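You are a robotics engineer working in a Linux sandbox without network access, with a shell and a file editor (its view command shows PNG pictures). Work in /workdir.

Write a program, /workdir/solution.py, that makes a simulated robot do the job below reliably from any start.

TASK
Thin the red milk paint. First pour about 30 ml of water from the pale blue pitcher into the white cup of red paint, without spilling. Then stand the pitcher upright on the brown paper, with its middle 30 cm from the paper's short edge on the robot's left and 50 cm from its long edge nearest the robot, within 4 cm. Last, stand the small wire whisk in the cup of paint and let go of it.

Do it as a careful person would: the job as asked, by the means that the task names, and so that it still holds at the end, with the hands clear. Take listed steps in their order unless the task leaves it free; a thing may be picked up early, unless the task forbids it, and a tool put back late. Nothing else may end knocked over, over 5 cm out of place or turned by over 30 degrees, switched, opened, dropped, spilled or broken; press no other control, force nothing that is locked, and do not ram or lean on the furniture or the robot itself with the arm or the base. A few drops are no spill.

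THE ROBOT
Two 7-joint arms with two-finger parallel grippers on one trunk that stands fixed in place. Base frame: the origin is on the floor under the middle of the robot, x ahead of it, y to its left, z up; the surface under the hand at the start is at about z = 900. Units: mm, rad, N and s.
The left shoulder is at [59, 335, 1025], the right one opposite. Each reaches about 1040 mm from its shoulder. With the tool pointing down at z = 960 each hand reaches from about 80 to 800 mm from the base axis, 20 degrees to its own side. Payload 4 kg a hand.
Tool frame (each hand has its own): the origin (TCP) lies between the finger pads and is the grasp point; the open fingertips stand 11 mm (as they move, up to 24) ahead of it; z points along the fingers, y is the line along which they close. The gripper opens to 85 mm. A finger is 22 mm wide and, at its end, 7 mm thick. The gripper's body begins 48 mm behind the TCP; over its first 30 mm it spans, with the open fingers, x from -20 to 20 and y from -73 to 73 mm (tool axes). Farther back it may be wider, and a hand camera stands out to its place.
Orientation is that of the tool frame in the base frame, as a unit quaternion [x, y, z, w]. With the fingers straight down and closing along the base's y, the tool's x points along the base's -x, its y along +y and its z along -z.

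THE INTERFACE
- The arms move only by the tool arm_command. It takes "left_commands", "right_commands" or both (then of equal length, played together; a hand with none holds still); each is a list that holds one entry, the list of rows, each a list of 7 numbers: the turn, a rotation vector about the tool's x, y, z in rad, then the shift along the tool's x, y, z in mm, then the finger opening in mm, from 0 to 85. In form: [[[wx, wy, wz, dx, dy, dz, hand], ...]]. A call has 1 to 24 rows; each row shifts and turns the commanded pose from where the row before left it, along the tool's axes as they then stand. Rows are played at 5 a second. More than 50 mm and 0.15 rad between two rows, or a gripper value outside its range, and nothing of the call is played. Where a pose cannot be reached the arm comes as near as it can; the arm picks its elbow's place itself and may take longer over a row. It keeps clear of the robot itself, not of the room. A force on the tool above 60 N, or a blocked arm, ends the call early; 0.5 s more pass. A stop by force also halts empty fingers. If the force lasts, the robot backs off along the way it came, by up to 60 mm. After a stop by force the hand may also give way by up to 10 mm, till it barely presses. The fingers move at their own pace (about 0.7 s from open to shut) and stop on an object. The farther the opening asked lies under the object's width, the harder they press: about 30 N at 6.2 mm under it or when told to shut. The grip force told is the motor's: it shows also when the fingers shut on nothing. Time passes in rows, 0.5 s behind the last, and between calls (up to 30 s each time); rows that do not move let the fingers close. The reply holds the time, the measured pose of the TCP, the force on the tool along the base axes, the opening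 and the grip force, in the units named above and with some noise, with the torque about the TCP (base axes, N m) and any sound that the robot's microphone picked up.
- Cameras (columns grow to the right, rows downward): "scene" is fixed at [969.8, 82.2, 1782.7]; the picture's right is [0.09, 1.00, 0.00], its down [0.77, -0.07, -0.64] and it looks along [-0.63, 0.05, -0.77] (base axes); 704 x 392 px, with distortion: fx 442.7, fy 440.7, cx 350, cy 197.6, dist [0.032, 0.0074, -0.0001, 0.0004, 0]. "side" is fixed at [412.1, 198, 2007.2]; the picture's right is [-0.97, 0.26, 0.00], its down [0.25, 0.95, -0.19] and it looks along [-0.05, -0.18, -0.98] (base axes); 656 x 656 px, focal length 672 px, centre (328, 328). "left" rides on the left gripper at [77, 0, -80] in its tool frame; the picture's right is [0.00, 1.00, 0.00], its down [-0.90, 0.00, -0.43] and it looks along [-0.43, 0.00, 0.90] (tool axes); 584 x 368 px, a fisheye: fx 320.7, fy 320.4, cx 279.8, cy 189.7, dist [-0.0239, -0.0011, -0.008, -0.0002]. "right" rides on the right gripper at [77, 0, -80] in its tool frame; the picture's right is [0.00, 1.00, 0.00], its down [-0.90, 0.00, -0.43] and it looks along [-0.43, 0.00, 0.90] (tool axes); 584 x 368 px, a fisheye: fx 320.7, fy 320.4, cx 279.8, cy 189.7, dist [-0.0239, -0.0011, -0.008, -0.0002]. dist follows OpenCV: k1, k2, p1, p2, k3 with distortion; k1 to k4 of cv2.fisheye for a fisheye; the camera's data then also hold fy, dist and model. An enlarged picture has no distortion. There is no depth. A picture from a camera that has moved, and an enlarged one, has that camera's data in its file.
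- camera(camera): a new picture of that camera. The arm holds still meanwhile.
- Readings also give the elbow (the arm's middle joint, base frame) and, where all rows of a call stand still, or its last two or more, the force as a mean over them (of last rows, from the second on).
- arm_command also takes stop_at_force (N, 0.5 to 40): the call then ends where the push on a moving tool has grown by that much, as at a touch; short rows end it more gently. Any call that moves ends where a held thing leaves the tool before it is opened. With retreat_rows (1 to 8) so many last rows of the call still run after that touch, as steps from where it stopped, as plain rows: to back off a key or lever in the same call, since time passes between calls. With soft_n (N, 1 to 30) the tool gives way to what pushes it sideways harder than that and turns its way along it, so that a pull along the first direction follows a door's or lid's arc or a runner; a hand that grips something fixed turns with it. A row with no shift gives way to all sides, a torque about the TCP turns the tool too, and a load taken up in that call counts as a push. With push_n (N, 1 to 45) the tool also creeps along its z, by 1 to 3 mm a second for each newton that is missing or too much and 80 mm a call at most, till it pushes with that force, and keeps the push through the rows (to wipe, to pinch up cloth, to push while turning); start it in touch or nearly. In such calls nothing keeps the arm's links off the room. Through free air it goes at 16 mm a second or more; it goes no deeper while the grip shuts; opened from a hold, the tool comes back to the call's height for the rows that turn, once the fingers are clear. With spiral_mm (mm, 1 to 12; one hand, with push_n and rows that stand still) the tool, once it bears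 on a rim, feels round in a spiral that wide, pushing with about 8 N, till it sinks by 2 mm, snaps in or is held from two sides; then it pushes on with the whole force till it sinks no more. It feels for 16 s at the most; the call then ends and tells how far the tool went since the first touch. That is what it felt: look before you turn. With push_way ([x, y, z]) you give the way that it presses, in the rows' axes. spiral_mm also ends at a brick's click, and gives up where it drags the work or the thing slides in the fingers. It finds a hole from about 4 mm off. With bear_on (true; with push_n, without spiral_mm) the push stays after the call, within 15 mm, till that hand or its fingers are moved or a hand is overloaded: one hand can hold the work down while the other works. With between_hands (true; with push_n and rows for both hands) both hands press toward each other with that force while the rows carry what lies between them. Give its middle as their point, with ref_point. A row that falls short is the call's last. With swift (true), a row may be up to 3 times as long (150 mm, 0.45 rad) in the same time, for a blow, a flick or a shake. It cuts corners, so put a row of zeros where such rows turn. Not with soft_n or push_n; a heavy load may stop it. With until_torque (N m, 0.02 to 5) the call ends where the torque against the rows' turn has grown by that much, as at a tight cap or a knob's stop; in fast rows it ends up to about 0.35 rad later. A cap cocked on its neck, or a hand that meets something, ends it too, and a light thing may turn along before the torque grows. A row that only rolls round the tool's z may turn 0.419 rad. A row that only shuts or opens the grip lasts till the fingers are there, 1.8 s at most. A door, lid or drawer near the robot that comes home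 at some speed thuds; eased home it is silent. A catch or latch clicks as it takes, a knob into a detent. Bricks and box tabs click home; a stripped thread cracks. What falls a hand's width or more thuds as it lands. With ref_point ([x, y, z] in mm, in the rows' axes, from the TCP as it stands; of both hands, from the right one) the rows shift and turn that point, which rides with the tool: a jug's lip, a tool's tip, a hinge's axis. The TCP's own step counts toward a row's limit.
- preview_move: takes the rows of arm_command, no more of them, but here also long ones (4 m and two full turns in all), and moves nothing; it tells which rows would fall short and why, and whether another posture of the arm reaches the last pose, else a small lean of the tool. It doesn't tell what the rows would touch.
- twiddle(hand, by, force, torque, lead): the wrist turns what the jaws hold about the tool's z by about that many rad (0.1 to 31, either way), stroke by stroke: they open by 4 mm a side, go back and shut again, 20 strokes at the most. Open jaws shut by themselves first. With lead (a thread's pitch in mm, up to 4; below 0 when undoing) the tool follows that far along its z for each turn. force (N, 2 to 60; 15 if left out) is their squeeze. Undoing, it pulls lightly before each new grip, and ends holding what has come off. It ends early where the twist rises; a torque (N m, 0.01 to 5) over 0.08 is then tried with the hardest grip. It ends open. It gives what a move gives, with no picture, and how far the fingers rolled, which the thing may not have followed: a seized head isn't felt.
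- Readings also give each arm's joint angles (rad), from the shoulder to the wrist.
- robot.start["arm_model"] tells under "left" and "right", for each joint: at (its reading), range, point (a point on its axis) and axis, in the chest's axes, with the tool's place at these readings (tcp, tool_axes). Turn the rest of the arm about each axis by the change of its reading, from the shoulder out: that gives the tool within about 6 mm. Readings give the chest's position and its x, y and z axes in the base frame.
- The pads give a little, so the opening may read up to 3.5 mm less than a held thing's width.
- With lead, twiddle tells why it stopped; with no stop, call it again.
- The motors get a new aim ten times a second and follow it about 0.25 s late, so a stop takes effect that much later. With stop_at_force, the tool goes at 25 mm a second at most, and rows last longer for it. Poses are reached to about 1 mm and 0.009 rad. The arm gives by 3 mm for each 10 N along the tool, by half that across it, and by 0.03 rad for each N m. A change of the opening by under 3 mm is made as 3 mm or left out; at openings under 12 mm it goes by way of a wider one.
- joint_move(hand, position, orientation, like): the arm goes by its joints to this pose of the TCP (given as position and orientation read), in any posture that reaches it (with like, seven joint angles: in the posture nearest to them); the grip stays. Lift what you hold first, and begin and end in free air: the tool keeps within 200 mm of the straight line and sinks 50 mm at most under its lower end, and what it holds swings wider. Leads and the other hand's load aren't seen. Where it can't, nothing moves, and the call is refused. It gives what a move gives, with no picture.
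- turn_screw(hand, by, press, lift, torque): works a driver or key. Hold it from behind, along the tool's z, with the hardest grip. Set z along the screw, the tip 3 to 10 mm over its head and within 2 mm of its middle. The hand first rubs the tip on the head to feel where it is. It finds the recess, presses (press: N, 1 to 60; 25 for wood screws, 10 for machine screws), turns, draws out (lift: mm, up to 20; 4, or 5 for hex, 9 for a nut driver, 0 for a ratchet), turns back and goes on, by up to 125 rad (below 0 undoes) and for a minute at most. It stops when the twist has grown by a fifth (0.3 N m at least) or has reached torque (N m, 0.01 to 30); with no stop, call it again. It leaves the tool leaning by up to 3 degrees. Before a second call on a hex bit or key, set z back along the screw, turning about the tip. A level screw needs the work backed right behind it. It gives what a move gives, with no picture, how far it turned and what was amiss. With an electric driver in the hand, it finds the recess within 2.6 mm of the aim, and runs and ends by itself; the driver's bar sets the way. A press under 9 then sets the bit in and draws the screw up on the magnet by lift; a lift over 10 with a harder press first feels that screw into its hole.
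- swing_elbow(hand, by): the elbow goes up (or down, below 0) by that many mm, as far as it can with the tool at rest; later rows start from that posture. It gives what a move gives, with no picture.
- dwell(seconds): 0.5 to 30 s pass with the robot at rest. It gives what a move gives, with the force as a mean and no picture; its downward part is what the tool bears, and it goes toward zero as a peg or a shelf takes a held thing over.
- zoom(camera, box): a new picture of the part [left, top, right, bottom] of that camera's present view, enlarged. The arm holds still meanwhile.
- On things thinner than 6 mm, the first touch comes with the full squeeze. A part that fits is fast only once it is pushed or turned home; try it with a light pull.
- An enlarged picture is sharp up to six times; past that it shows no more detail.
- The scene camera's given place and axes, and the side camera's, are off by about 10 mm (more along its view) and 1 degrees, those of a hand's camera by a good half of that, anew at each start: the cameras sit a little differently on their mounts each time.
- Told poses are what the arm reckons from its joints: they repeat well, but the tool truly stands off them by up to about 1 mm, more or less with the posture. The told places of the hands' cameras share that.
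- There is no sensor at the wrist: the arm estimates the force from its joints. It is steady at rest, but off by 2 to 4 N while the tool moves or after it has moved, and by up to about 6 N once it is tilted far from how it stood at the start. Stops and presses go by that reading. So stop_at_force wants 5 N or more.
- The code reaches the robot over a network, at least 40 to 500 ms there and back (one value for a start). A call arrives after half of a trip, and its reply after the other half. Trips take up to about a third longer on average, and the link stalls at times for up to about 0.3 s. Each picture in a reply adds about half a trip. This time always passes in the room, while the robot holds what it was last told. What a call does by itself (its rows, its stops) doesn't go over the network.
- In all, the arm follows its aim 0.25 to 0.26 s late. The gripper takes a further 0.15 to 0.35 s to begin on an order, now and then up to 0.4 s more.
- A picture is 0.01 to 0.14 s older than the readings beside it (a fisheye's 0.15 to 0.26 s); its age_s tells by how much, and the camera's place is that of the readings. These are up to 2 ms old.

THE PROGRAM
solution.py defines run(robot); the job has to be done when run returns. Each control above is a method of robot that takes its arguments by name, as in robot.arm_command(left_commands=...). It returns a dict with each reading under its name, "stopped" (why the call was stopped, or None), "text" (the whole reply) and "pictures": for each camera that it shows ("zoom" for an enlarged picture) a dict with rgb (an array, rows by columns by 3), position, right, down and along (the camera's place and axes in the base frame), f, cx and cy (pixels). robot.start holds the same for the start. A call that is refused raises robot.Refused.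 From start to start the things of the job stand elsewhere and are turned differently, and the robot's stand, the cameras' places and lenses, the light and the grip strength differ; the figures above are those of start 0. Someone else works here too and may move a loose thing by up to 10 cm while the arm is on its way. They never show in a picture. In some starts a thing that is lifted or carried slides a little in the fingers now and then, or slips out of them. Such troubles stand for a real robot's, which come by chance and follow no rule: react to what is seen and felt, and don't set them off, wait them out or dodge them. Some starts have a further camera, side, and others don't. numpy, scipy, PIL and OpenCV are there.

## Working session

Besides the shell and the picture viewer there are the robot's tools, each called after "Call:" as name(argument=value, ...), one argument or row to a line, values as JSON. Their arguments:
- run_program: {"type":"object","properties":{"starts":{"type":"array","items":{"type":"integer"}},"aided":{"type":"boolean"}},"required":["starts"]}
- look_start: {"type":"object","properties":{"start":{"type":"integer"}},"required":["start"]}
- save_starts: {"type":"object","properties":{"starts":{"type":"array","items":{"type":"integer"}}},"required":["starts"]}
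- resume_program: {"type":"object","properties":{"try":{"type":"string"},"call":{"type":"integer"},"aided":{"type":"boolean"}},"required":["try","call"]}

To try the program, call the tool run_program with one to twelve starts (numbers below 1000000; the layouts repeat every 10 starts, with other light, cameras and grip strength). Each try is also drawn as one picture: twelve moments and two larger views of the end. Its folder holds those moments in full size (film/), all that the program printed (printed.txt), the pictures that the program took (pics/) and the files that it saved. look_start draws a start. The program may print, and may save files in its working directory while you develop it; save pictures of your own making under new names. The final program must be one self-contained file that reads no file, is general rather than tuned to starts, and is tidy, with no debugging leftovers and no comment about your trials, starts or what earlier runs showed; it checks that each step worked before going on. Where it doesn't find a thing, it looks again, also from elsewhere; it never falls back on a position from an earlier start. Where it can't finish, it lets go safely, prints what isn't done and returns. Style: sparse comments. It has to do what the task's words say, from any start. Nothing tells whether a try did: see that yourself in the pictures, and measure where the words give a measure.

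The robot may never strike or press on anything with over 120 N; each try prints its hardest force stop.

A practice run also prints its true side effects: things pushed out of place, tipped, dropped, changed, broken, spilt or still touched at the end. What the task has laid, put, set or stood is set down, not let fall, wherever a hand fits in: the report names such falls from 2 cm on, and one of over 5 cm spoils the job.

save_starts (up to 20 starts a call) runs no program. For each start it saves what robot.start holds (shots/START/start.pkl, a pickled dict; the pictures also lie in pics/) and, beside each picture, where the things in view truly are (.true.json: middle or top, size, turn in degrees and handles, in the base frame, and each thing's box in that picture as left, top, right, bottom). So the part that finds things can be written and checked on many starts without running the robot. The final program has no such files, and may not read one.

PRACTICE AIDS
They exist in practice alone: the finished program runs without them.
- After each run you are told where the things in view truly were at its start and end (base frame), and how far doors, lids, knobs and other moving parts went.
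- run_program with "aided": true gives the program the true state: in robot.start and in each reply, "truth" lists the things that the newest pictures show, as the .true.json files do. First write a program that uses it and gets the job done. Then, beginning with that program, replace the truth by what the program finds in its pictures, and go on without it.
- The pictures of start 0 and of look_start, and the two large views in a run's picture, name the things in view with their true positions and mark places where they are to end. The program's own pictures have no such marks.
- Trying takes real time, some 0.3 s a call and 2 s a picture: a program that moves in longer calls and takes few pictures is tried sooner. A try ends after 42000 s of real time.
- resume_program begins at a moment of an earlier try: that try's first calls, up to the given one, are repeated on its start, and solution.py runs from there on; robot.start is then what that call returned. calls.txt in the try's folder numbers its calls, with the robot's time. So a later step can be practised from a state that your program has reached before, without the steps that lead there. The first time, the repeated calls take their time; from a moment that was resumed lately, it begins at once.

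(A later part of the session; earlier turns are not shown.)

Call:
run_program(
  starts=[231,261,281,242,252,272,238,268,249,279],
  aided=true,
)

```text
start 231: the program ran to its end; ended at 425 s after 317 calls; force stops 0; side effects: spilled 17 ml, which were soaked up; paint cup is still touched; whisk is still touched; picture: runs/037_start231/film.png
truly, at the start (base frame, mm): pale blue pitcher middle [510.0, 370.0, 978.0], turned 89.0 degrees; paint cup middle [502.0, -71.0, 938.0], turned -75.0 degrees; papered table top top [540.0, -300.0, 900.0], turned -90.0 degrees; mini whisk middle [316.0, 1.0, 912.0], turned -6.0 degrees; bottle cap middle [326.0, 323.0, 1030.0], turned -28.0 degrees; bonding agent bottle middle [326.0, 323.0, 967.0], turned -28.0 degrees; used measuring scoop middle [356.0, 231.0, 918.0], turned -90.0 degrees; two-inch paint brush middle [405.0, 57.0, 907.0], turned 4.0 degrees; kraft paper sheet middle [534.0, -316.0, 900.0], its own corners [[172.0, 411.0, 900.0], [165.0, -1039.0, 900.0], [887.0, -1044.0, 900.0], [888.0, 435.0, 900.0]], 100% lying open; white mixing cup middle [280.0, 595.0, 938.0], turned -90.0 degrees
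truly, at the end (base frame, mm): pale blue pitcher middle [510.0, 370.0, 978.0], turned 89.0 degrees; paint cup middle [502.0, -75.0, 938.0], turned -67.0 degrees; papered table top top [540.0, -300.0, 900.0], turned -90.0 degrees; mini whisk middle [529.0, -36.0, 1026.0], turned -120.0 degrees; two-inch paint brush middle [405.0, 57.0, 907.0], turned 4.0 degrees; kraft paper sheet middle [534.0, -316.0, 900.0], its own corners [[172.0, 411.0, 900.0], [165.0, -1039.0, 900.0], [887.0, -1044.0, 900.0], [888.0, 435.0, 900.0]], 100% lying open; half-painted board middle [504.0, -425.0, 910.0], turned -21.0 degrees; used measuring scoop middle [356.0, 231.0, 918.0], turned -90.0 degrees; bottle cap middle [326.0, 323.0, 1030.0], turned -28.0 degrees; bonding agent bottle middle [326.0, 323.0, 967.0], turned -28.0 degrees

start 261: the program ran to its end; ended at 437 s after 315 calls; force stops 0; side effects: spilled 19 ml, which were soaked up; paint cup is still touched; whisk is still touched; picture: runs/037_start261/film.png
truly, at the start (base frame, mm): pale blue pitcher middle [510.0, 370.0, 978.0], turned 89.0 degrees; paint cup middle [502.0, -71.0, 938.0], turned -75.0 degrees; papered table top top [540.0, -300.0, 900.0], turned -90.0 degrees; mini whisk middle [316.0, 1.0, 912.0], turned -6.0 degrees; white mixing cup middle [280.0, 595.0, 938.0], turned -90.0 degrees; kitchen scale tare button middle [238.0, 729.0, 919.0], slid to -0.0 (shut 0.0, open 2.0); bottle cap middle [326.0, 323.0, 1030.0], turned -28.0 degrees; two-inch paint brush middle [405.0, 57.0, 907.0], turned 4.0 degrees; kitchen scale middle [320.0, 790.0, 909.0], turned -86.0 degrees; powder spoon middle [475.0, 700.0, 909.0], turned -87.0 degrees; bonding agent bottle middle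 [326.0, 323.0, 967.0], turned -28.0 degrees; yellow mixing cup middle [580.0, 600.0, 938.0], turned -90.0 degrees; used measuring scoop middle [356.0, 231.0, 918.0], turned -90.0 degrees; kraft paper sheet middle [534.0, -316.0, 900.0], its own corners [[172.0, 411.0, 900.0], [165.0, -1039.0, 900.0], [887.0, -1044.0, 900.0], [888.0, 435.0, 900.0]], 100% lying open; mixer switch middle [424.0, 922.0, 933.0], slid to 0.0 (shut 0.0, open 12.0)
truly, at the end (base frame, mm): pale blue pitcher middle [508.0, 369.0, 978.0], turned 89.0 degrees; paint cup middle [498.0, -74.0, 938.0], turned -72.0 degrees; mini whisk middle [525.0, -35.0, 1026.0], turned -120.0 degrees; two-inch paint brush middle [405.0, 56.0, 907.0], turned 4.0 degrees; kraft paper sheet middle [534.0, -316.0, 900.0], its own corners [[171.0, 409.0, 900.0], [165.0, -1040.0, 900.0], [887.0, -1044.0, 900.0], [887.0, 435.0, 900.0]], 100% lying open; used measuring scoop middle [355.0, 229.0, 918.0], turned -90.0 degrees; half-painted board middle [504.0, -425.0, 910.0], turned -21.0 degrees; bottle cap middle [325.0, 321.0, 1030.0], turned -28.0 degrees; bonding agent bottle middle [325.0, 321.0, 967.0], turned -28.0 degrees
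truly, parts that move: kitchen scale tare button slides from 0 (shut) to 2 (open) mm: -0 at the start, -0 to -0 on the way, -0 at the end; mixer switch slides from 0 (shut) to 12 (open) mm: 0 at the start, 0 to 0 on the way, 0 at the end

start 281: the program ran to its end; ended at 317 s after 191 calls; force stops 0; side effects: spilled 104 ml or g; spilled 88 ml, which were soaked up; paint cup was pushed out of place; whisk is still touched; something was spilt; picture: runs/037_start281/film.png
truly, at the start (base frame, mm): pale blue pitcher middle [510.0, 370.0, 978.0], turned 89.0 degrees; paint cup middle [502.0, -71.0, 938.0], turned -75.0 degrees; papered table top top [540.0, -300.0, 900.0], turned -90.0 degrees; mini whisk middle [316.0, 1.0, 912.0], turned -6.0 degrees; white mixing cup middle [280.0, 595.0, 938.0], turned -90.0 degrees; kitchen scale tare button middle [238.0, 729.0, 919.0], slid to -0.0 (shut 0.0, open 2.0); bottle cap middle [326.0, 323.0, 1030.0], turned -28.0 degrees; kitchen scale middle [320.0, 790.0, 909.0], turned -86.0 degrees; two-inch paint brush middle [405.0, 57.0, 907.0], turned 4.0 degrees; powder spoon middle [475.0, 700.0, 909.0], turned -87.0 degrees; bonding agent bottle middle [326.0, 323.0, 967.0], turned -28.0 degrees; yellow mixing cup middle [580.0, 600.0, 938.0], turned -90.0 degrees; kraft paper sheet middle [534.0, -316.0, 900.0], its own corners [[172.0, 411.0, 900.0], [165.0, -1039.0, 900.0], [887.0, -1044.0, 900.0], [888.0, 435.0, 900.0]], 100% lying open; mixer switch middle [424.0, 922.0, 933.0], slid to 0.0 (shut 0.0, open 12.0); used measuring scoop middle [356.0, 231.0, 918.0], turned -90.0 degrees; cordless paint mixer middle [423.0, 922.0, 915.0], turned -90.0 degrees
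truly, at the end (base frame, mm): pale blue pitcher middle [510.0, 370.0, 978.0], turned 89.0 degrees; paint cup middle [473.0, -247.0, 938.0], turned 33.0 degrees; papered table top top [540.0, -300.0, 900.0], turned -90.0 degrees; mini whisk middle [361.0, 419.0, 1215.0], turned 0.0 degrees; bottle cap middle [326.0, 322.0, 1030.0], turned -28.0 degrees; bonding agent bottle middle [326.0, 322.0, 967.0], turned -28.0 degrees; kraft paper sheet middle [534.0, -316.0, 900.0], its own corners [[172.0, 410.0, 900.0], [164.0, -1038.0, 900.0], [886.0, -1044.0, 900.0], [888.0, 435.0, 900.0]], 100% lying open; white mixing cup middle [280.0, 595.0, 938.0], turned -90.0 degrees; used measuring scoop middle [356.0, 231.0, 918.0], turned -90.0 degrees; two-inch paint brush middle [406.0, 56.0, 907.0], turned 4.0 degrees; half-painted board middle [503.0, -454.0, 910.0], turned -8.0 degrees
truly, parts that move: kitchen scale tare button slides from 0 (shut) to 2 (open) mm: -0 at the start, -0 to -0 on the way, -0 at the end; mixer switch slides from 0 (shut) to 12 (open) mm: 0 at the start, 0 to 0 on the way, 0 at the end

start 242: the program ran to its end; ended at 440 s after 309 calls; force stops 0; side effects: spilled 18 ml, which were soaked up; paint cup is still touched; whisk is still touched; picture: runs/037_start242/film.png
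truly, at the start (base frame, mm): pale blue pitcher middle [535.0, 141.0, 978.0], turned -105.0 degrees; paint cup middle [521.0, -184.0, 938.0], turned 108.0 degrees; papered table top top [540.0, -400.0, 900.0], turned -90.0 degrees; mini whisk middle [316.0, -99.0, 912.0], turned -6.0 degrees; bottle cap middle [326.0, 223.0, 1030.0], turned -28.0 degrees; bonding agent bottle middle [326.0, 223.0, 967.0], turned -28.0 degrees; used measuring scoop middle [356.0, 131.0, 918.0], turned -90.0 degrees; two-inch paint brush middle [405.0, -43.0, 907.0], turned 4.0 degrees; kraft paper sheet middle [534.0, -416.0, 900.0], its own corners [[172.0, 311.0, 900.0], [165.0, -1139.0, 900.0], [887.0, -1144.0, 900.0], [888.0, 335.0, 900.0]], 100% lying open
truly, at the end (base frame, mm): pale blue pitcher middle [535.0, 141.0, 978.0], turned -105.0 degrees; paint cup middle [515.0, -198.0, 938.0], turned 105.0 degrees; mini whisk middle [558.0, -193.0, 1021.0], turned -180.0 degrees; two-inch paint brush middle [405.0, -43.0, 907.0], turned 4.0 degrees; kraft paper sheet middle [534.0, -416.0, 900.0], its own corners [[172.0, 311.0, 900.0], [165.0, -1139.0, 900.0], [887.0, -1144.0, 900.0], [888.0, 335.0, 900.0]], 100% lying open; half-painted board middle [504.0, -524.0, 910.0], turned -21.0 degrees; used measuring scoop middle [356.0, 131.0, 918.0], turned -90.0 degrees
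truly, parts that move: kitchen scale tare button slides from 0 (shut) to 2 (open) mm: -0 at the start, -0 to -0 on the way, -0 at the end

start 252: the program ran to its end; ended at 393 s after 311 calls; force stops 0; side effects: spilled 17 ml, which were soaked up; paint cup is still touched; whisk is still touched; picture: runs/037_start252/film.png
truly, at the start (base frame, mm): pale blue pitcher middle [535.0, 141.0, 978.0], turned -105.0 degrees; paint cup middle [521.0, -184.0, 938.0], turned 108.0 degrees; papered table top top [540.0, -400.0, 900.0], turned -90.0 degrees; mini whisk middle [316.0, -99.0, 912.0], turned -6.0 degrees; bottle cap middle [326.0, 223.0, 1030.0], turned -28.0 degrees; bonding agent bottle middle [326.0, 223.0, 967.0], turned -28.0 degrees; used measuring scoop middle [356.0, 131.0, 918.0], turned -90.0 degrees; two-inch paint brush middle [405.0, -43.0, 907.0], turned 4.0 degrees; kraft paper sheet middle [534.0, -416.0, 900.0], its own corners [[172.0, 311.0, 900.0], [165.0, -1139.0, 900.0], [887.0, -1144.0, 900.0], [888.0, 335.0, 900.0]], 100% lying open
truly, at the end (base frame, mm): pale blue pitcher middle [535.0, 141.0, 978.0], turned -105.0 degrees; paint cup middle [521.0, -190.0, 938.0], turned 107.0 degrees; papered table top top [540.0, -400.0, 900.0], turned -90.0 degrees; mini whisk middle [565.0, -189.0, 1022.0], turned -179.0 degrees; two-inch paint brush middle [405.0, -43.0, 907.0], turned 4.0 degrees; kraft paper sheet middle [534.0, -416.0, 900.0], its own corners [[172.0, 311.0, 900.0], [165.0, -1139.0, 900.0], [887.0, -1144.0, 900.0], [888.0, 335.0, 900.0]], 100% lying open; half-painted board middle [504.0, -525.0, 910.0], turned -21.0 degrees; used measuring scoop middle [356.0, 131.0, 918.0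], turned -90.0 degrees
truly, parts that move: kitchen scale tare button slides from 0 (shut) to 2 (open) mm: -0 at the start, -0 to -0 on the way, -0 at the end

start 272: the program ran to its end; ended at 395 s after 310 calls; force stops 0; side effects: spilled 17 ml, which were soaked up; paint cup is still touched; whisk is still touched; picture: runs/037_start272/film.png
truly, at the start (base frame, mm): pale blue pitcher middle [535.0, 141.0, 978.0], turned -105.0 degrees; paint cup middle [521.0, -184.0, 938.0], turned 108.0 degrees; papered table top top [540.0, -400.0, 900.0], turned -90.0 degrees; mini whisk middle [316.0, -99.0, 912.0], turned -6.0 degrees; bottle cap middle [326.0, 223.0, 1030.0], turned -28.0 degrees; bonding agent bottle middle [326.0, 223.0, 967.0], turned -28.0 degrees; used measuring scoop middle [356.0, 131.0, 918.0], turned -90.0 degrees; two-inch paint brush middle [405.0, -43.0, 907.0], turned 4.0 degrees; kraft paper sheet middle [534.0, -416.0, 900.0], its own corners [[172.0, 311.0, 900.0], [165.0, -1139.0, 900.0], [887.0, -1144.0, 900.0], [888.0, 335.0, 900.0]], 100% lying open
truly, at the end (base frame, mm): pale blue pitcher middle [535.0, 141.0, 978.0], turned -105.0 degrees; paint cup middle [522.0, -183.0, 938.0], turned 111.0 degrees; papered table top top [540.0, -400.0, 900.0], turned -90.0 degrees; mini whisk middle [563.0, -181.0, 1021.0], turned -180.0 degrees; two-inch paint brush middle [405.0, -43.0, 907.0], turned 4.0 degrees; kraft paper sheet middle [534.0, -416.0, 900.0], its own corners [[172.0, 311.0, 900.0], [165.0, -1139.0, 900.0], [887.0, -1144.0, 900.0], [888.0, 335.0, 900.0]], 100% lying open; half-painted board middle [504.0, -524.0, 910.0], turned -21.0 degrees; used measuring scoop middle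 [356.0, 131.0, 918.0], turned -90.0 degrees
truly, parts that move: kitchen scale tare button slides from 0 (shut) to 2 (open) mm: -0 at the start, -0 to -0 on the way, -0 at the end

start 238: the program ran to its end; ended at 460 s after 383 calls; force stops 0; side effects: spilled 26 ml or g; spilled 88 ml, which were soaked up; paint cup was pushed out of place; paint cup is still touched; whisk is still touched; something was spilt; picture: runs/037_start238/film.png
truly, at the start (base frame, mm): pale blue pitcher middle [647.0, 269.0, 978.0], turned -70.0 degrees; paint cup middle [291.0, -153.0, 938.0], turned 99.0 degrees; papered table top top [540.0, -300.0, 900.0], turned -90.0 degrees; mini whisk middle [316.0, 1.0, 912.0], turned -6.0 degrees; white mixing cup middle [280.0, 595.0, 938.0], turned -90.0 degrees; bottle cap middle [326.0, 323.0, 1030.0], turned -28.0 degrees; kitchen scale tare button middle [238.0, 729.0, 919.0], slid to -0.0 (shut 0.0, open 2.0); powder spoon middle [475.0, 700.0, 909.0], turned -87.0 degrees; bonding agent bottle middle [326.0, 323.0, 967.0], turned -28.0 degrees; kitchen scale middle [320.0, 790.0, 909.0], turned -86.0 degrees; two-inch paint brush middle [405.0, 57.0, 907.0], turned 4.0 degrees; yellow mixing cup middle [580.0, 600.0, 938.0], turned -90.0 degrees; kraft paper sheet middle [534.0, -316.0, 900.0], its own corners [[172.0, 411.0, 900.0], [165.0, -1039.0, 900.0], [887.0, -1044.0, 900.0], [888.0, 435.0, 900.0]], 100% lying open; used measuring scoop middle [356.0, 231.0, 918.0], turned -90.0 degrees; mixer switch middle [424.0, 922.0, 933.0], slid to 0.0 (shut 0.0, open 12.0); powder tub middle [590.0, 810.0, 943.0], turned -55.0 degrees
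truly, at the end (base frame, mm): pale blue pitcher middle [647.0, 269.0, 978.0], turned -70.0 degrees; paint cup middle [215.0, -65.0, 938.0], turned 96.0 degrees; papered table top top [540.0, -300.0, 900.0], turned -90.0 degrees; mini whisk middle [360.0, 419.0, 1280.0], turned 0.0 degrees; two-inch paint brush middle [406.0, 57.0, 907.0], turned 4.0 degrees; bottle cap middle [326.0, 322.0, 1030.0], turned -28.0 degrees; bonding agent bottle middle [326.0, 322.0, 967.0], turned -28.0 degrees; used measuring scoop middle [356.0, 231.0, 918.0], turned -90.0 degrees; kraft paper sheet middle [534.0, -316.0, 900.0], its own corners [[172.0, 410.0, 900.0], [165.0, -1039.0, 900.0], [887.0, -1044.0, 900.0], [888.0, 435.0, 900.0]], 100% lying open; white mixing cup middle [280.0, 595.0, 938.0], turned -90.0 degrees; half-painted board middle [504.0, -424.0, 910.0], turned -21.0 degrees
truly, parts that move: kitchen scale tare button slides from 0 (shut) to 2 (open) mm: -0 at the start, -0 to -0 on the way, -0 at the end; mixer switch slides from 0 (shut) to 12 (open) mm: 0 at the start, 0 to 0 on the way, 0 at the end

start 268: the program ran to its end; ended at 433 s after 299 calls; force stops 0; side effects: spilled 15 ml, which were soaked up; paint cup is still touched; whisk is still touched; picture: runs/037_start268/film.png
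truly, at the start (base frame, mm): pale blue pitcher middle [647.0, 269.0, 978.0], turned -70.0 degrees; paint cup middle [291.0, -153.0, 938.0], turned 99.0 degrees; papered table top top [540.0, -300.0, 900.0], turned -90.0 degrees; mini whisk middle [316.0, 1.0, 912.0], turned -6.0 degrees; white mixing cup middle [280.0, 595.0, 938.0], turned -90.0 degrees; bottle cap middle [326.0, 323.0, 1030.0], turned -28.0 degrees; kitchen scale tare button middle [238.0, 729.0, 919.0], slid to -0.0 (shut 0.0, open 2.0); powder spoon middle [475.0, 700.0, 909.0], turned -87.0 degrees; two-inch paint brush middle [405.0, 57.0, 907.0], turned 4.0 degrees; bonding agent bottle middle [326.0, 323.0, 967.0], turned -28.0 degrees; kitchen scale middle [320.0, 790.0, 909.0], turned -86.0 degrees; yellow mixing cup middle [580.0, 600.0, 938.0], turned -90.0 degrees; kraft paper sheet middle [534.0, -316.0, 900.0], its own corners [[172.0, 411.0, 900.0], [165.0, -1039.0, 900.0], [887.0, -1044.0, 900.0], [888.0, 435.0, 900.0]], 100% lying open; used measuring scoop middle [356.0, 231.0, 918.0], turned -90.0 degrees; half-painted board middle [504.0, -425.0, 910.0], turned -21.0 degrees; mixer switch middle [424.0, 922.0, 933.0], slid to 0.0 (shut 0.0, open 12.0)
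truly, at the end (base frame, mm): pale blue pitcher middle [646.0, 268.0, 978.0], turned -69.0 degrees; paint cup middle [293.0, -149.0, 938.0], turned 99.0 degrees; papered table top top [540.0, -300.0, 900.0], turned -90.0 degrees; mini whisk middle [250.0, -136.0, 1025.0], turned -15.0 degrees; two-inch paint brush middle [405.0, 54.0, 907.0], turned 4.0 degrees; kraft paper sheet middle [533.0, -317.0, 901.0], its own corners [[169.0, 406.0, 900.0], [165.0, -1039.0, 900.0], [887.0, -1044.0, 900.0], [885.0, 435.0, 900.0]], 100% lying open; half-painted board middle [504.0, -425.0, 910.0], turned -21.0 degrees; used measuring scoop middle [355.0, 228.0, 918.0], turned -90.0 degrees
truly, parts that move: kitchen scale tare button slides from 0 (shut) to 2 (open) mm: -0 at the start, -0 to -0 on the way, -0 at the end; mixer switch slides from 0 (shut) to 12 (open) mm: 0 at the start, 0 to 0 on the way, 0 at the end

start 249: the program ran to its end; ended at 424 s after 310 calls; force stops 0; side effects: spilled 19 ml, which were soaked up; paint cup is still touched; whisk is still touched; picture: runs/037_start249/film.png
truly, at the start (base frame, mm): pale blue pitcher middle [562.0, 248.0, 978.0], turned -61.0 degrees; paint cup middle [524.0, -175.0, 938.0], turned -102.0 degrees; papered table top top [540.0, -400.0, 900.0], turned -90.0 degrees; mini whisk middle [316.0, -99.0, 912.0], turned -6.0 degrees; white mixing cup middle [280.0, 495.0, 938.0], turned -90.0 degrees; kitchen scale tare button middle [238.0, 629.0, 919.0], slid to -0.0 (shut 0.0, open 2.0); kitchen scale middle [320.0, 690.0, 909.0], turned -86.0 degrees; powder spoon middle [475.0, 600.0, 909.0], turned -87.0 degrees; two-inch paint brush middle [405.0, -43.0, 907.0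], turned 4.0 degrees; yellow mixing cup middle [580.0, 500.0, 938.0], turned -90.0 degrees; bottle cap middle [326.0, 223.0, 1030.0], turned -28.0 degrees; mixer switch middle [424.0, 822.0, 933.0], slid to 0.0 (shut 0.0, open 12.0); cordless paint mixer middle [423.0, 822.0, 915.0], turned -90.0 degrees; powder tub middle [590.0, 710.0, 943.0], turned -55.0 degrees; bonding agent bottle middle [326.0, 223.0, 967.0], turned -28.0 degrees; used measuring scoop middle [356.0, 131.0, 918.0], turned -90.0 degrees
truly, at the end (base frame, mm): pale blue pitcher middle [562.0, 248.0, 978.0], turned -61.0 degrees; paint cup middle [529.0, -176.0, 938.0], turned -43.0 degrees; mini whisk middle [567.0, -179.0, 1021.0], turned 180.0 degrees; two-inch paint brush middle [405.0, -43.0, 907.0], turned 4.0 degrees; kraft paper sheet middle [533.0, -416.0, 900.0], its own corners [[172.0, 311.0, 900.0], [164.0, -1139.0, 900.0], [886.0, -1144.0, 900.0], [888.0, 335.0, 900.0]], 100% lying open; half-painted board middle [504.0, -525.0, 910.0], turned -21.0 degrees; used measuring scoop middle [356.0, 131.0, 918.0], turned -90.0 degrees
truly, parts that move: kitchen scale tare button slides from 0 (shut) to 2 (open) mm: -0 at the start, -0 to -0 on the way, -0 at the end; mixer switch slides from 0 (shut) to 12 (open) mm: 0 at the start, 0 to 0 on the way, 0 at the end

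start 279: the program ran to its end; ended at 517 s after 309 calls; force stops 0; side effects: spilled 20 ml, which were soaked up; paint cup is still touched; whisk is still touched; picture: runs/037_start279/film.png
truly, at the start (base frame, mm): pale blue pitcher middle [562.0, 248.0, 978.0], turned -61.0 degrees; paint cup middle [524.0, -175.0, 938.0], turned -102.0 degrees; papered table top top [540.0, -400.0, 900.0], turned -90.0 degrees; mini whisk middle [316.0, -99.0, 912.0], turned -6.0 degrees; white mixing cup middle [280.0, 495.0, 938.0], turned -90.0 degrees; kitchen scale tare button middle [238.0, 629.0, 919.0], slid to -0.0 (shut 0.0, open 2.0); kitchen scale middle [320.0, 690.0, 909.0], turned -86.0 degrees; powder spoon middle [475.0, 600.0, 909.0], turned -87.0 degrees; yellow mixing cup middle [580.0, 500.0, 938.0], turned -90.0 degrees; bottle cap middle [326.0, 223.0, 1030.0], turned -28.0 degrees; two-inch paint brush middle [405.0, -43.0, 907.0], turned 4.0 degrees; mixer switch middle [424.0, 822.0, 933.0], slid to 0.0 (shut 0.0, open 12.0); cordless paint mixer middle [423.0, 822.0, 915.0], turned -90.0 degrees; powder tub middle [590.0, 710.0, 943.0], turned -55.0 degrees; bonding agent bottle middle [326.0, 223.0, 967.0], turned -28.0 degrees; used measuring scoop middle [356.0, 131.0, 918.0], turned -90.0 degrees
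truly, at the end (base frame, mm): pale blue pitcher middle [562.0, 248.0, 978.0], turned -61.0 degrees; paint cup middle [523.0, -183.0, 938.0], turned -99.0 degrees; papered table top top [540.0, -400.0, 900.0], turned -90.0 degrees; mini whisk middle [568.0, -184.0, 1016.0], turned -175.0 degrees; two-inch paint brush middle [405.0, -43.0, 907.0], turned 4.0 degrees; kraft paper sheet middle [534.0, -416.0, 900.0], its own corners [[172.0, 311.0, 900.0], [165.0, -1139.0, 900.0], [887.0, -1144.0, 900.0], [888.0, 335.0, 900.0]], 100% lying open; half-painted board middle [504.0, -524.0, 910.0], turned -21.0 degrees; used measuring scoop middle [356.0, 131.0, 918.0], turned -90.0 degrees
truly, parts that move: kitchen scale tare button slides from 0 (shut) to 2 (open) mm: -0 at the start, -0 to -0 on the way, -0 at the end; mixer switch slides from 0 (shut) to 12 (open) mm: 0 at the start, 0 to 0 on the way, 0 at the end
```

```bash
cd /workdir; for d in runs/037_*; do echo "== ${d#*start} $(grep -m1 -h ' press ' $d/out.txt | tr -s ' ' | cut -c1-22)"; grep -h -E "HOLD|again|Stopped|Error" $d/out.txt | tr -s ' ' | sed 's/^ *[0-9.]* HOLD //; s/\[ /[/g; s/ \]/]/g; s/~[0-9.]*//g' | cut -c1-175; done
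```

```text
== 231  87.5 press -60 8 [-1.
2.5 -2.5 F [1.4 -0.8 20.3] M [-0.24 0.01 0.18] tool [25. -0.8 85.8] | -3.9 -2.8 -2.5 r29 | -3.9 -2.5 -2.8 r27 | -3.9 -3.5 -3.2 r27
8 0 F [0.9 0.3 20.3] M [0. -0.07 -0.02] tool [24.2 2.4 85.8] | -3.5 0.4 0.4 r16 | -4.6 -2.1 -2.5 r26 | -6.4 -3.5 -3.2 r24
2.5 2.5 F [2.5 -0.4 19.8] M [0.13 -0.18 -0.08] tool [22.7 3.5 85.8] | -1.1 0.7 0.0 r26 | -1.4 3.5 3.9 r18 | -2.5 -0.7 0.4 r28
8 -2.5 F [3.4 -1.1 19.6] M [-0.3 0.01 -0.02] tool [23.9 -2.7 85.7] | 0.7 6.4 6.7 r15 | -0.4 3.2 3.2 r26 | -0.7 1.8 2.5 r25
2.5 0 F [1.8 0.3 20.1] M [-0.16 -0.16 0.09] tool [25.5 1.1 85.7] | -1.1 0.0 -0.4 r28 | -1.1 3.2 3.2 r16 | -2.1 3.5 2.8 r16
8 2.5 F [1.6 -2.4 21.1] M [0.2 0.08 0.15] tool [24.2 4.9 85.9] | 2.5 5.3 6.0 r19 | 1.1 6.0 6.4 r15 | 0.7 2.1 2.1 r28
== 238  69.1 press -70 8 [ 0.
2.5 -2.5 F [1.2 2.8 20.1] M [-0.26 -0.02 0.12] tool [23.2 -3.8 86.3] | -2.5 -2.1 -2.5 r26 | -3.5 -1.8 -1.8 r26 | -2.1 -1.8 -1.8 r24
8 0 F [2. 0.5 19.9] M [0.09 -0.03 -0.11] tool [22.2 0.5 85.7] | -6.0 -3.9 -4.3 r24 | -6.4 -4.6 -4.6 r26 | -6.0 -4.6 -5.0 r23
2.5 2.5 F [1.5 -2. 21.1] M [-0.06 -0.25 -0.35] tool [23.9 1.3 86.2] | 1.8 4.3 3.9 r24 | 1.1 3.9 3.9 r25 | 1.1 3.2 2.8 r24
Trying again: did not feel the cup.
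Trying again: the left arm stopped: out of reach.
Trying again: the left arm stopped: out of reach.
Trying again: the left arm stopped: out of reach.
Trying again: the left arm stopped: out of reach.
Trying again: the left arm stopped: out of reach.
Trying again: the left arm stopped: out of reach.
Stopped: the left arm stopped: out of reach. Not done: pour the water; stand the pitcher on its place; stand the whisk in the cup.
== 242  86.2 press -120 8 [ 1
8 0 F [-0.6 -1.8 20.9] M [-0.17 0.03 -0.13] tool [21.2 -0.1 86.2] | -0.7 0.4 0.4 r29 | -2.8 -0.4 -0.4 r27 | -1.4 -0.7 -1.1 r28
2.5 2.5 F [0.4 -0.2 21.4] M [0.07 -0.16 0.08] tool [22.1 2.1 86.4] | -3.2 -1.1 -1.1 r27 | -3.5 -1.1 -0.4 r28 | -2.8 -1.1 -0.7 r26
8 -2.5 F [1. -0.6 19.] M [-0.43 0.03 0.22] tool [21.3 -2.6 86.4] | -2.8 0.0 0.0 r24 | -2.5 0.0 -0.4 r27 | -3.9 -2.1 -1.8 r24
2.5 0 F [-0.3 -1.1 20.7] M [-0.3 -0.12 -0.21] tool [19.4 -0.7 86.4] | -5.3 -3.5 -3.5 r24 | -5.7 -4.6 -3.9 r26 | -6.4 -4.6 -4.3 r24
8 2.5 F [0.2 -1.6 20.6] M [-0.01 0.18 -0.27] tool [21.5 1.6 86.2] | 1.1 3.2 2.8 r26 | 1.4 3.9 3.5 r26 | 1.4 2.5 2.5 r26
2.5 -2.5 F [2.8 -1.8 20.2] M [-0.41 -0.09 -0.03] tool [20.2 -3.6 86.7] | -2.8 0.0 -0.4 r24 | -2.8 -0.4 0.0 r25 | -4.3 -1.4 -0.4 r24
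== 249  80.5 press -120 8 [ 1
8 0 F [1.5 1.1 18.8] M [-0.08 -0.39 0.11] tool [20.9 1. 85.8] | 2.5 2.8 2.8 r25 | 1.4 2.8 2.8 r26 | 0.7 2.1 1.4 r25
2.5 2.5 F [1.5 -0.8 20.5] M [-0.02 0.08 -0.08] tool [20.8 4. 86.2] | 1.1 0.0 -0.4 r28 | -1.8 0.4 0.0 r27 | -2.5 -0.7 -1.4 r25
8 -2.5 F [3. -1.8 20.3] M [-0.15 0.03 -0.45] tool [21.5 -0.3 85.8] | -2.5 1.8 1.4 r23 | -2.1 1.4 2.1 r26 | -2.5 0.0 0.4 r24
2.5 0 F [4.6 -0.2 20.6] M [0.02 0.2 -0.02] tool [22.5 2.2 86.2] | -7.8 -6.7 -7.1 r26 | -9.2 -6.7 -7.5 r25 | -9.2 -7.1 -7.5 r25
8 2.5 F [0.3 2.3 21.1] M [0.09 -0.25 0.11] tool [21.2 2.8 86.1] | -1.1 -1.1 -1.4 r24 | -2.1 -2.5 -1.8 r23 | -4.3 -1.4 -2.5 r25
2.5 -2.5 F [1.9 -0.9 21.7] M [-0.29 -0.06 -0.08] tool [29.9 -3.8 86.6] | -0.4 0.0 -0.4 r27 | -0.7 0.0 0.4 r26 | -1.4 0.0 0.0 r22
== 252  80.3 press -120 8 [-2
2.5 2.5 F [2.3 -0. 21.6] M [0.2 0.11 0.03] tool [21.2 2.7 86.3] | -5.3 -3.5 -3.5 r27 | -1.4 -2.8 -2.8 r26 | -3.5 -3.2 -2.8 r26
8 -2.5 F [0.5 -0.5 19.1] M [-0.49 -0.07 0.01] tool [19.3 -1.9 85.9] | -1.8 -0.4 -0.4 r23 | -2.1 -1.8 -1.8 r24 | -4.6 -2.5 -2.5 r25
2.5 0 F [-0.9 -0.8 21.3] M [-0.06 -0.01 -0.07] tool [20.5 -1. 86.2] | 2.5 4.6 4.3 r25 | 2.5 3.5 3.5 r24 | 3.2 3.2 3.2 r24
8 2.5 F [-0.5 -2. 19.7] M [0.18 0.17 -0.22] tool [20.1 4.1 85.9] | -0.7 1.1 0.7 r35 | 0.0 0.4 0.7 r24 | -1.4 0.7 0.7 r25
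2.5 -2.5 F [2.9 -0.3 19.8] M [-0.29 0.08 -0.03] tool [19.8 -3.7 86.2] | -3.9 -1.8 -2.1 r24 | -5.0 -2.8 -1.8 r24 | -4.6 -2.1 -2.5 r26
8 0 F [-1.1 -0.4 19.8] M [0.07 -0.35 0.04] tool [19.3 1.1 85.7] | 1.1 2.5 1.1 r24 | -0.4 0.7 1.1 r26 | -0.7 0.4 0.7 r24
== 261  80.9 press -60 8 [ 0.
8 -2.5 F [2.7 -1.2 20.1] M [-0.43 -0.26 0.09] tool [24. 0.1 85.8] | 0.7 2.5 2.8 r28 | -0.4 1.4 1.8 r26 | -1.1 0.4 0.7 r26
2.5 0 F [2.4 -1.7 20.6] M [-0.16 0.09 -0.06] tool [22. 3. 86.2] | -4.3 -2.5 -2.8 r28 | -6.0 -1.1 -0.7 r16 | -6.0 -4.3 -5.0 r26
8 2.5 F [-0.5 1.1 19.5] M [0.22 0.01 0.16] tool [23.1 5.8 86.4] | -2.5 0.0 0.7 r26 | -2.5 -0.4 -0.7 r26 | -2.5 -1.4 -1.8 r26
2.5 -2.5 F [2.4 -1.2 19.2] M [-0.25 -0.17 -0.1] tool [22.5 0.4 86.3] | -7.8 -8.5 -8.2 r29 | -9.6 -9.2 -9.6 r26 | -11.4 -9.6 -9.2 r28
8 0 F [2.6 -1.3 19.7] M [-0.09 0.32 0.] tool [22.1 2.6 86.1] | -1.8 -0.4 -0.7 r26 | -3.9 -2.5 -2.5 r25 | -4.6 -2.5 -1.8 r25
2.5 2.5 F [1.4 -0.5 19.5] M [-0.01 -0.25 0.08] tool [22.2 5.8 86.4] | -6.0 -3.2 -3.2 r29 | -5.7 -4.6 -5.0 r26 | -6.0 -3.5 -4.6 r24
== 268  78.1 press -70 8 [ 2.
8 -2.5 F [2.1 2.1 20.8] M [-0.38 -0.18 -0.04] tool [22.9 -3.4 86.1] | 6.0 6.4 6.7 r29 | 0.4 4.3 3.9 r28 | 0.7 2.5 2.8 r29
2.5 0 F [1.7 1.5 20.5] M [-0.22 -0. -0.16] tool [23.9 -0.2 86.] | -1.4 0.7 0.4 r27 | -3.5 1.1 0.7 r28 | -2.5 0.0 0.0 r29
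8 2.5 F [2.8 0.5 21.6] M [0.26 0.08 -0.05] tool [23. 2.3 86.] | -1.8 2.1 2.1 r26 | -2.1 1.8 1.4 r26 | -2.1 1.1 0.7 r26
2.5 -2.5 F [1.9 2.7 18.1] M [-0.09 0.49 0.14] tool [24.3 -4. 86.2] | -2.5 1.1 0.7 r25 | -2.5 -0.4 -1.1 r28 | -3.2 -0.7 -0.4 r27
8 0 F [-0.6 -0.7 18.3] M [-0.06 0.11 -0.6] tool [22.1 -0.1 85.9] | -1.4 0.7 0.7 r25 | -0.7 0.4 -0.4 r26 | -2.5 -0.7 -0.4 r24
2.5 2.5 F [0.2 1. 19.4] M [-0.01 0.21 -0.32] tool [24.3 3. 85.9] | -4.6 -2.5 -3.2 r32 | -2.8 1.1 0.7 r28 | -1.4 0.4 0.7 r28
== 272  80.2 press -120 8 [-2
2.5 0 F [0. -0.7 20.7] M [-0.18 -0.19 0.08] tool [27.2 1.5 86.4] | 1.4 3.9 3.5 r24 | 1.1 3.2 2.5 r26 | 0.7 2.5 2.1 r26
8 2.5 F [0.6 -1.8 20.6] M [0.25 0.04 -0.14] tool [23.7 4.3 86.3] | 4.6 1.8 1.8 r34 | 0.4 1.1 1.4 r25 | -0.7 1.1 1.1 r26
2.5 -2.5 F [1.8 -2. 20.4] M [-0.13 0.23 -0.05] tool [23. -2. 86.2] | 2.5 4.6 5.0 r23 | 1.8 3.9 3.5 r25 | 0.7 2.8 3.2 r23
8 0 F [1.4 -0.9 20.4] M [0.08 -0.1 0.06] tool [24.9 1.3 86.4] | 2.5 2.1 2.1 r25 | 1.1 2.5 2.5 r24 | 1.1 1.8 2.1 r23
2.5 2.5 F [1.7 -2. 21.5] M [-0.26 -0.3 -0.04] tool [24. 2.9 86.2] | -7.5 -5.7 -6.0 r25 | -6.0 -5.0 -5.3 r24 | -7.5 -6.4 -6.4 r26
8 -2.5 F [0.6 -0.8 20.] M [-0.57 -0.25 0.14] tool [22.5 -1.6 86.] | 2.5 -1.4 -1.4 r29 | -3.2 -0.7 -0.7 r26 | -3.9 -2.1 -2.5 r24
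== 279  92.8 press -120 8 [-3
2.5 0 F [0. -1.6 19.9] M [-0.3 -0.2 -0.11] tool [22.9 0.6 86.4] | -5.3 -3.2 -3.5 r30 | -7.5 -3.9 -4.6 r30 | -7.1 -5.3 -5.7 r28
8 2.5 F [0.3 0.6 20.6] M [0.18 -0.37 0.31] tool [22.6 3.4 86.3] | 2.8 2.1 2.5 r31 | 0.4 2.1 2.1 r30 | 0.0 1.4 1.8 r25
2.5 -2.5 F [0.7 0.4 20.7] M [-0.42 0.14 0.25] tool [22.6 -1.1 86.4] | -8.2 -5.7 -5.3 r28 | -8.5 -6.7 -6.4 r28 | -9.2 -3.9 -3.5 r31
8 0 F [-0.1 -1.1 19.9] M [-0. -0.12 -0.02] tool [22.1 1.2 86.] | -1.8 2.5 2.5 r27 | -3.5 -2.5 -2.1 r39 | -3.9 0.4 0.0 r27
2.5 2.5 F [-1.1 -0.6 19.8] M [-0.06 -0.07 0.02] tool [22. 3.1 86.2] | -4.6 0.0 0.0 r29 | -5.3 0.0 0.0 r30 | -5.3 -0.7 0.0 r32
8 -2.5 F [0.7 -0.2 20.] M [-0.34 -0.08 0.12] tool [21.3 -1.5 86.1] | -5.3 -1.4 -1.1 r29 | -6.4 -2.1 -2.5 r25 | -7.5 -3.2 -2.5 r25
== 281  78.7 press -70 8 [-1.
Trying again: the paint's level is not to be seen.
Trying again: the cup was not where it had been seen.
Trying again: the left arm stopped: out of reach.
Trying again: the left arm stopped: out of reach.
Trying again: found no way to the cup.
Trying again: the cup was not where it had been seen.
Trying again: the left arm stopped: out of reach.
Stopped: the cup was not where it had been seen. Not done: pour the water; stand the pitcher on its place; stand the whisk in the cup.
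```

```bash
cd /workdir; ls; wc -l src/*.py dev/rec.py; cat dev/build.sh
```

```text
__pycache__
dev
old
pics
runs
shots
solution.py
src
start0
  309 src/a_base.py
   92 src/b_view.py
   70 src/c1_calib.py
  157 src/c2_colour.py
  160 src/c3_find.py
  258 src/d_plan.py
  521 src/e_job.py
   92 dev/rec.py
 1659 total
#!/bin/sh
# build.sh dry|wet|final
cd /workdir; cat src/[a-e]*.py > solution.py
[ "$1" = dry ] && { echo "DRY=True"; cat dev/rec.py; } >> solution.py
[ "$1" = wet ] && { echo "DRY=False"; cat dev/rec.py; } >> solution.py
python3 -m py_compile solution.py && wc -l solution.py
```

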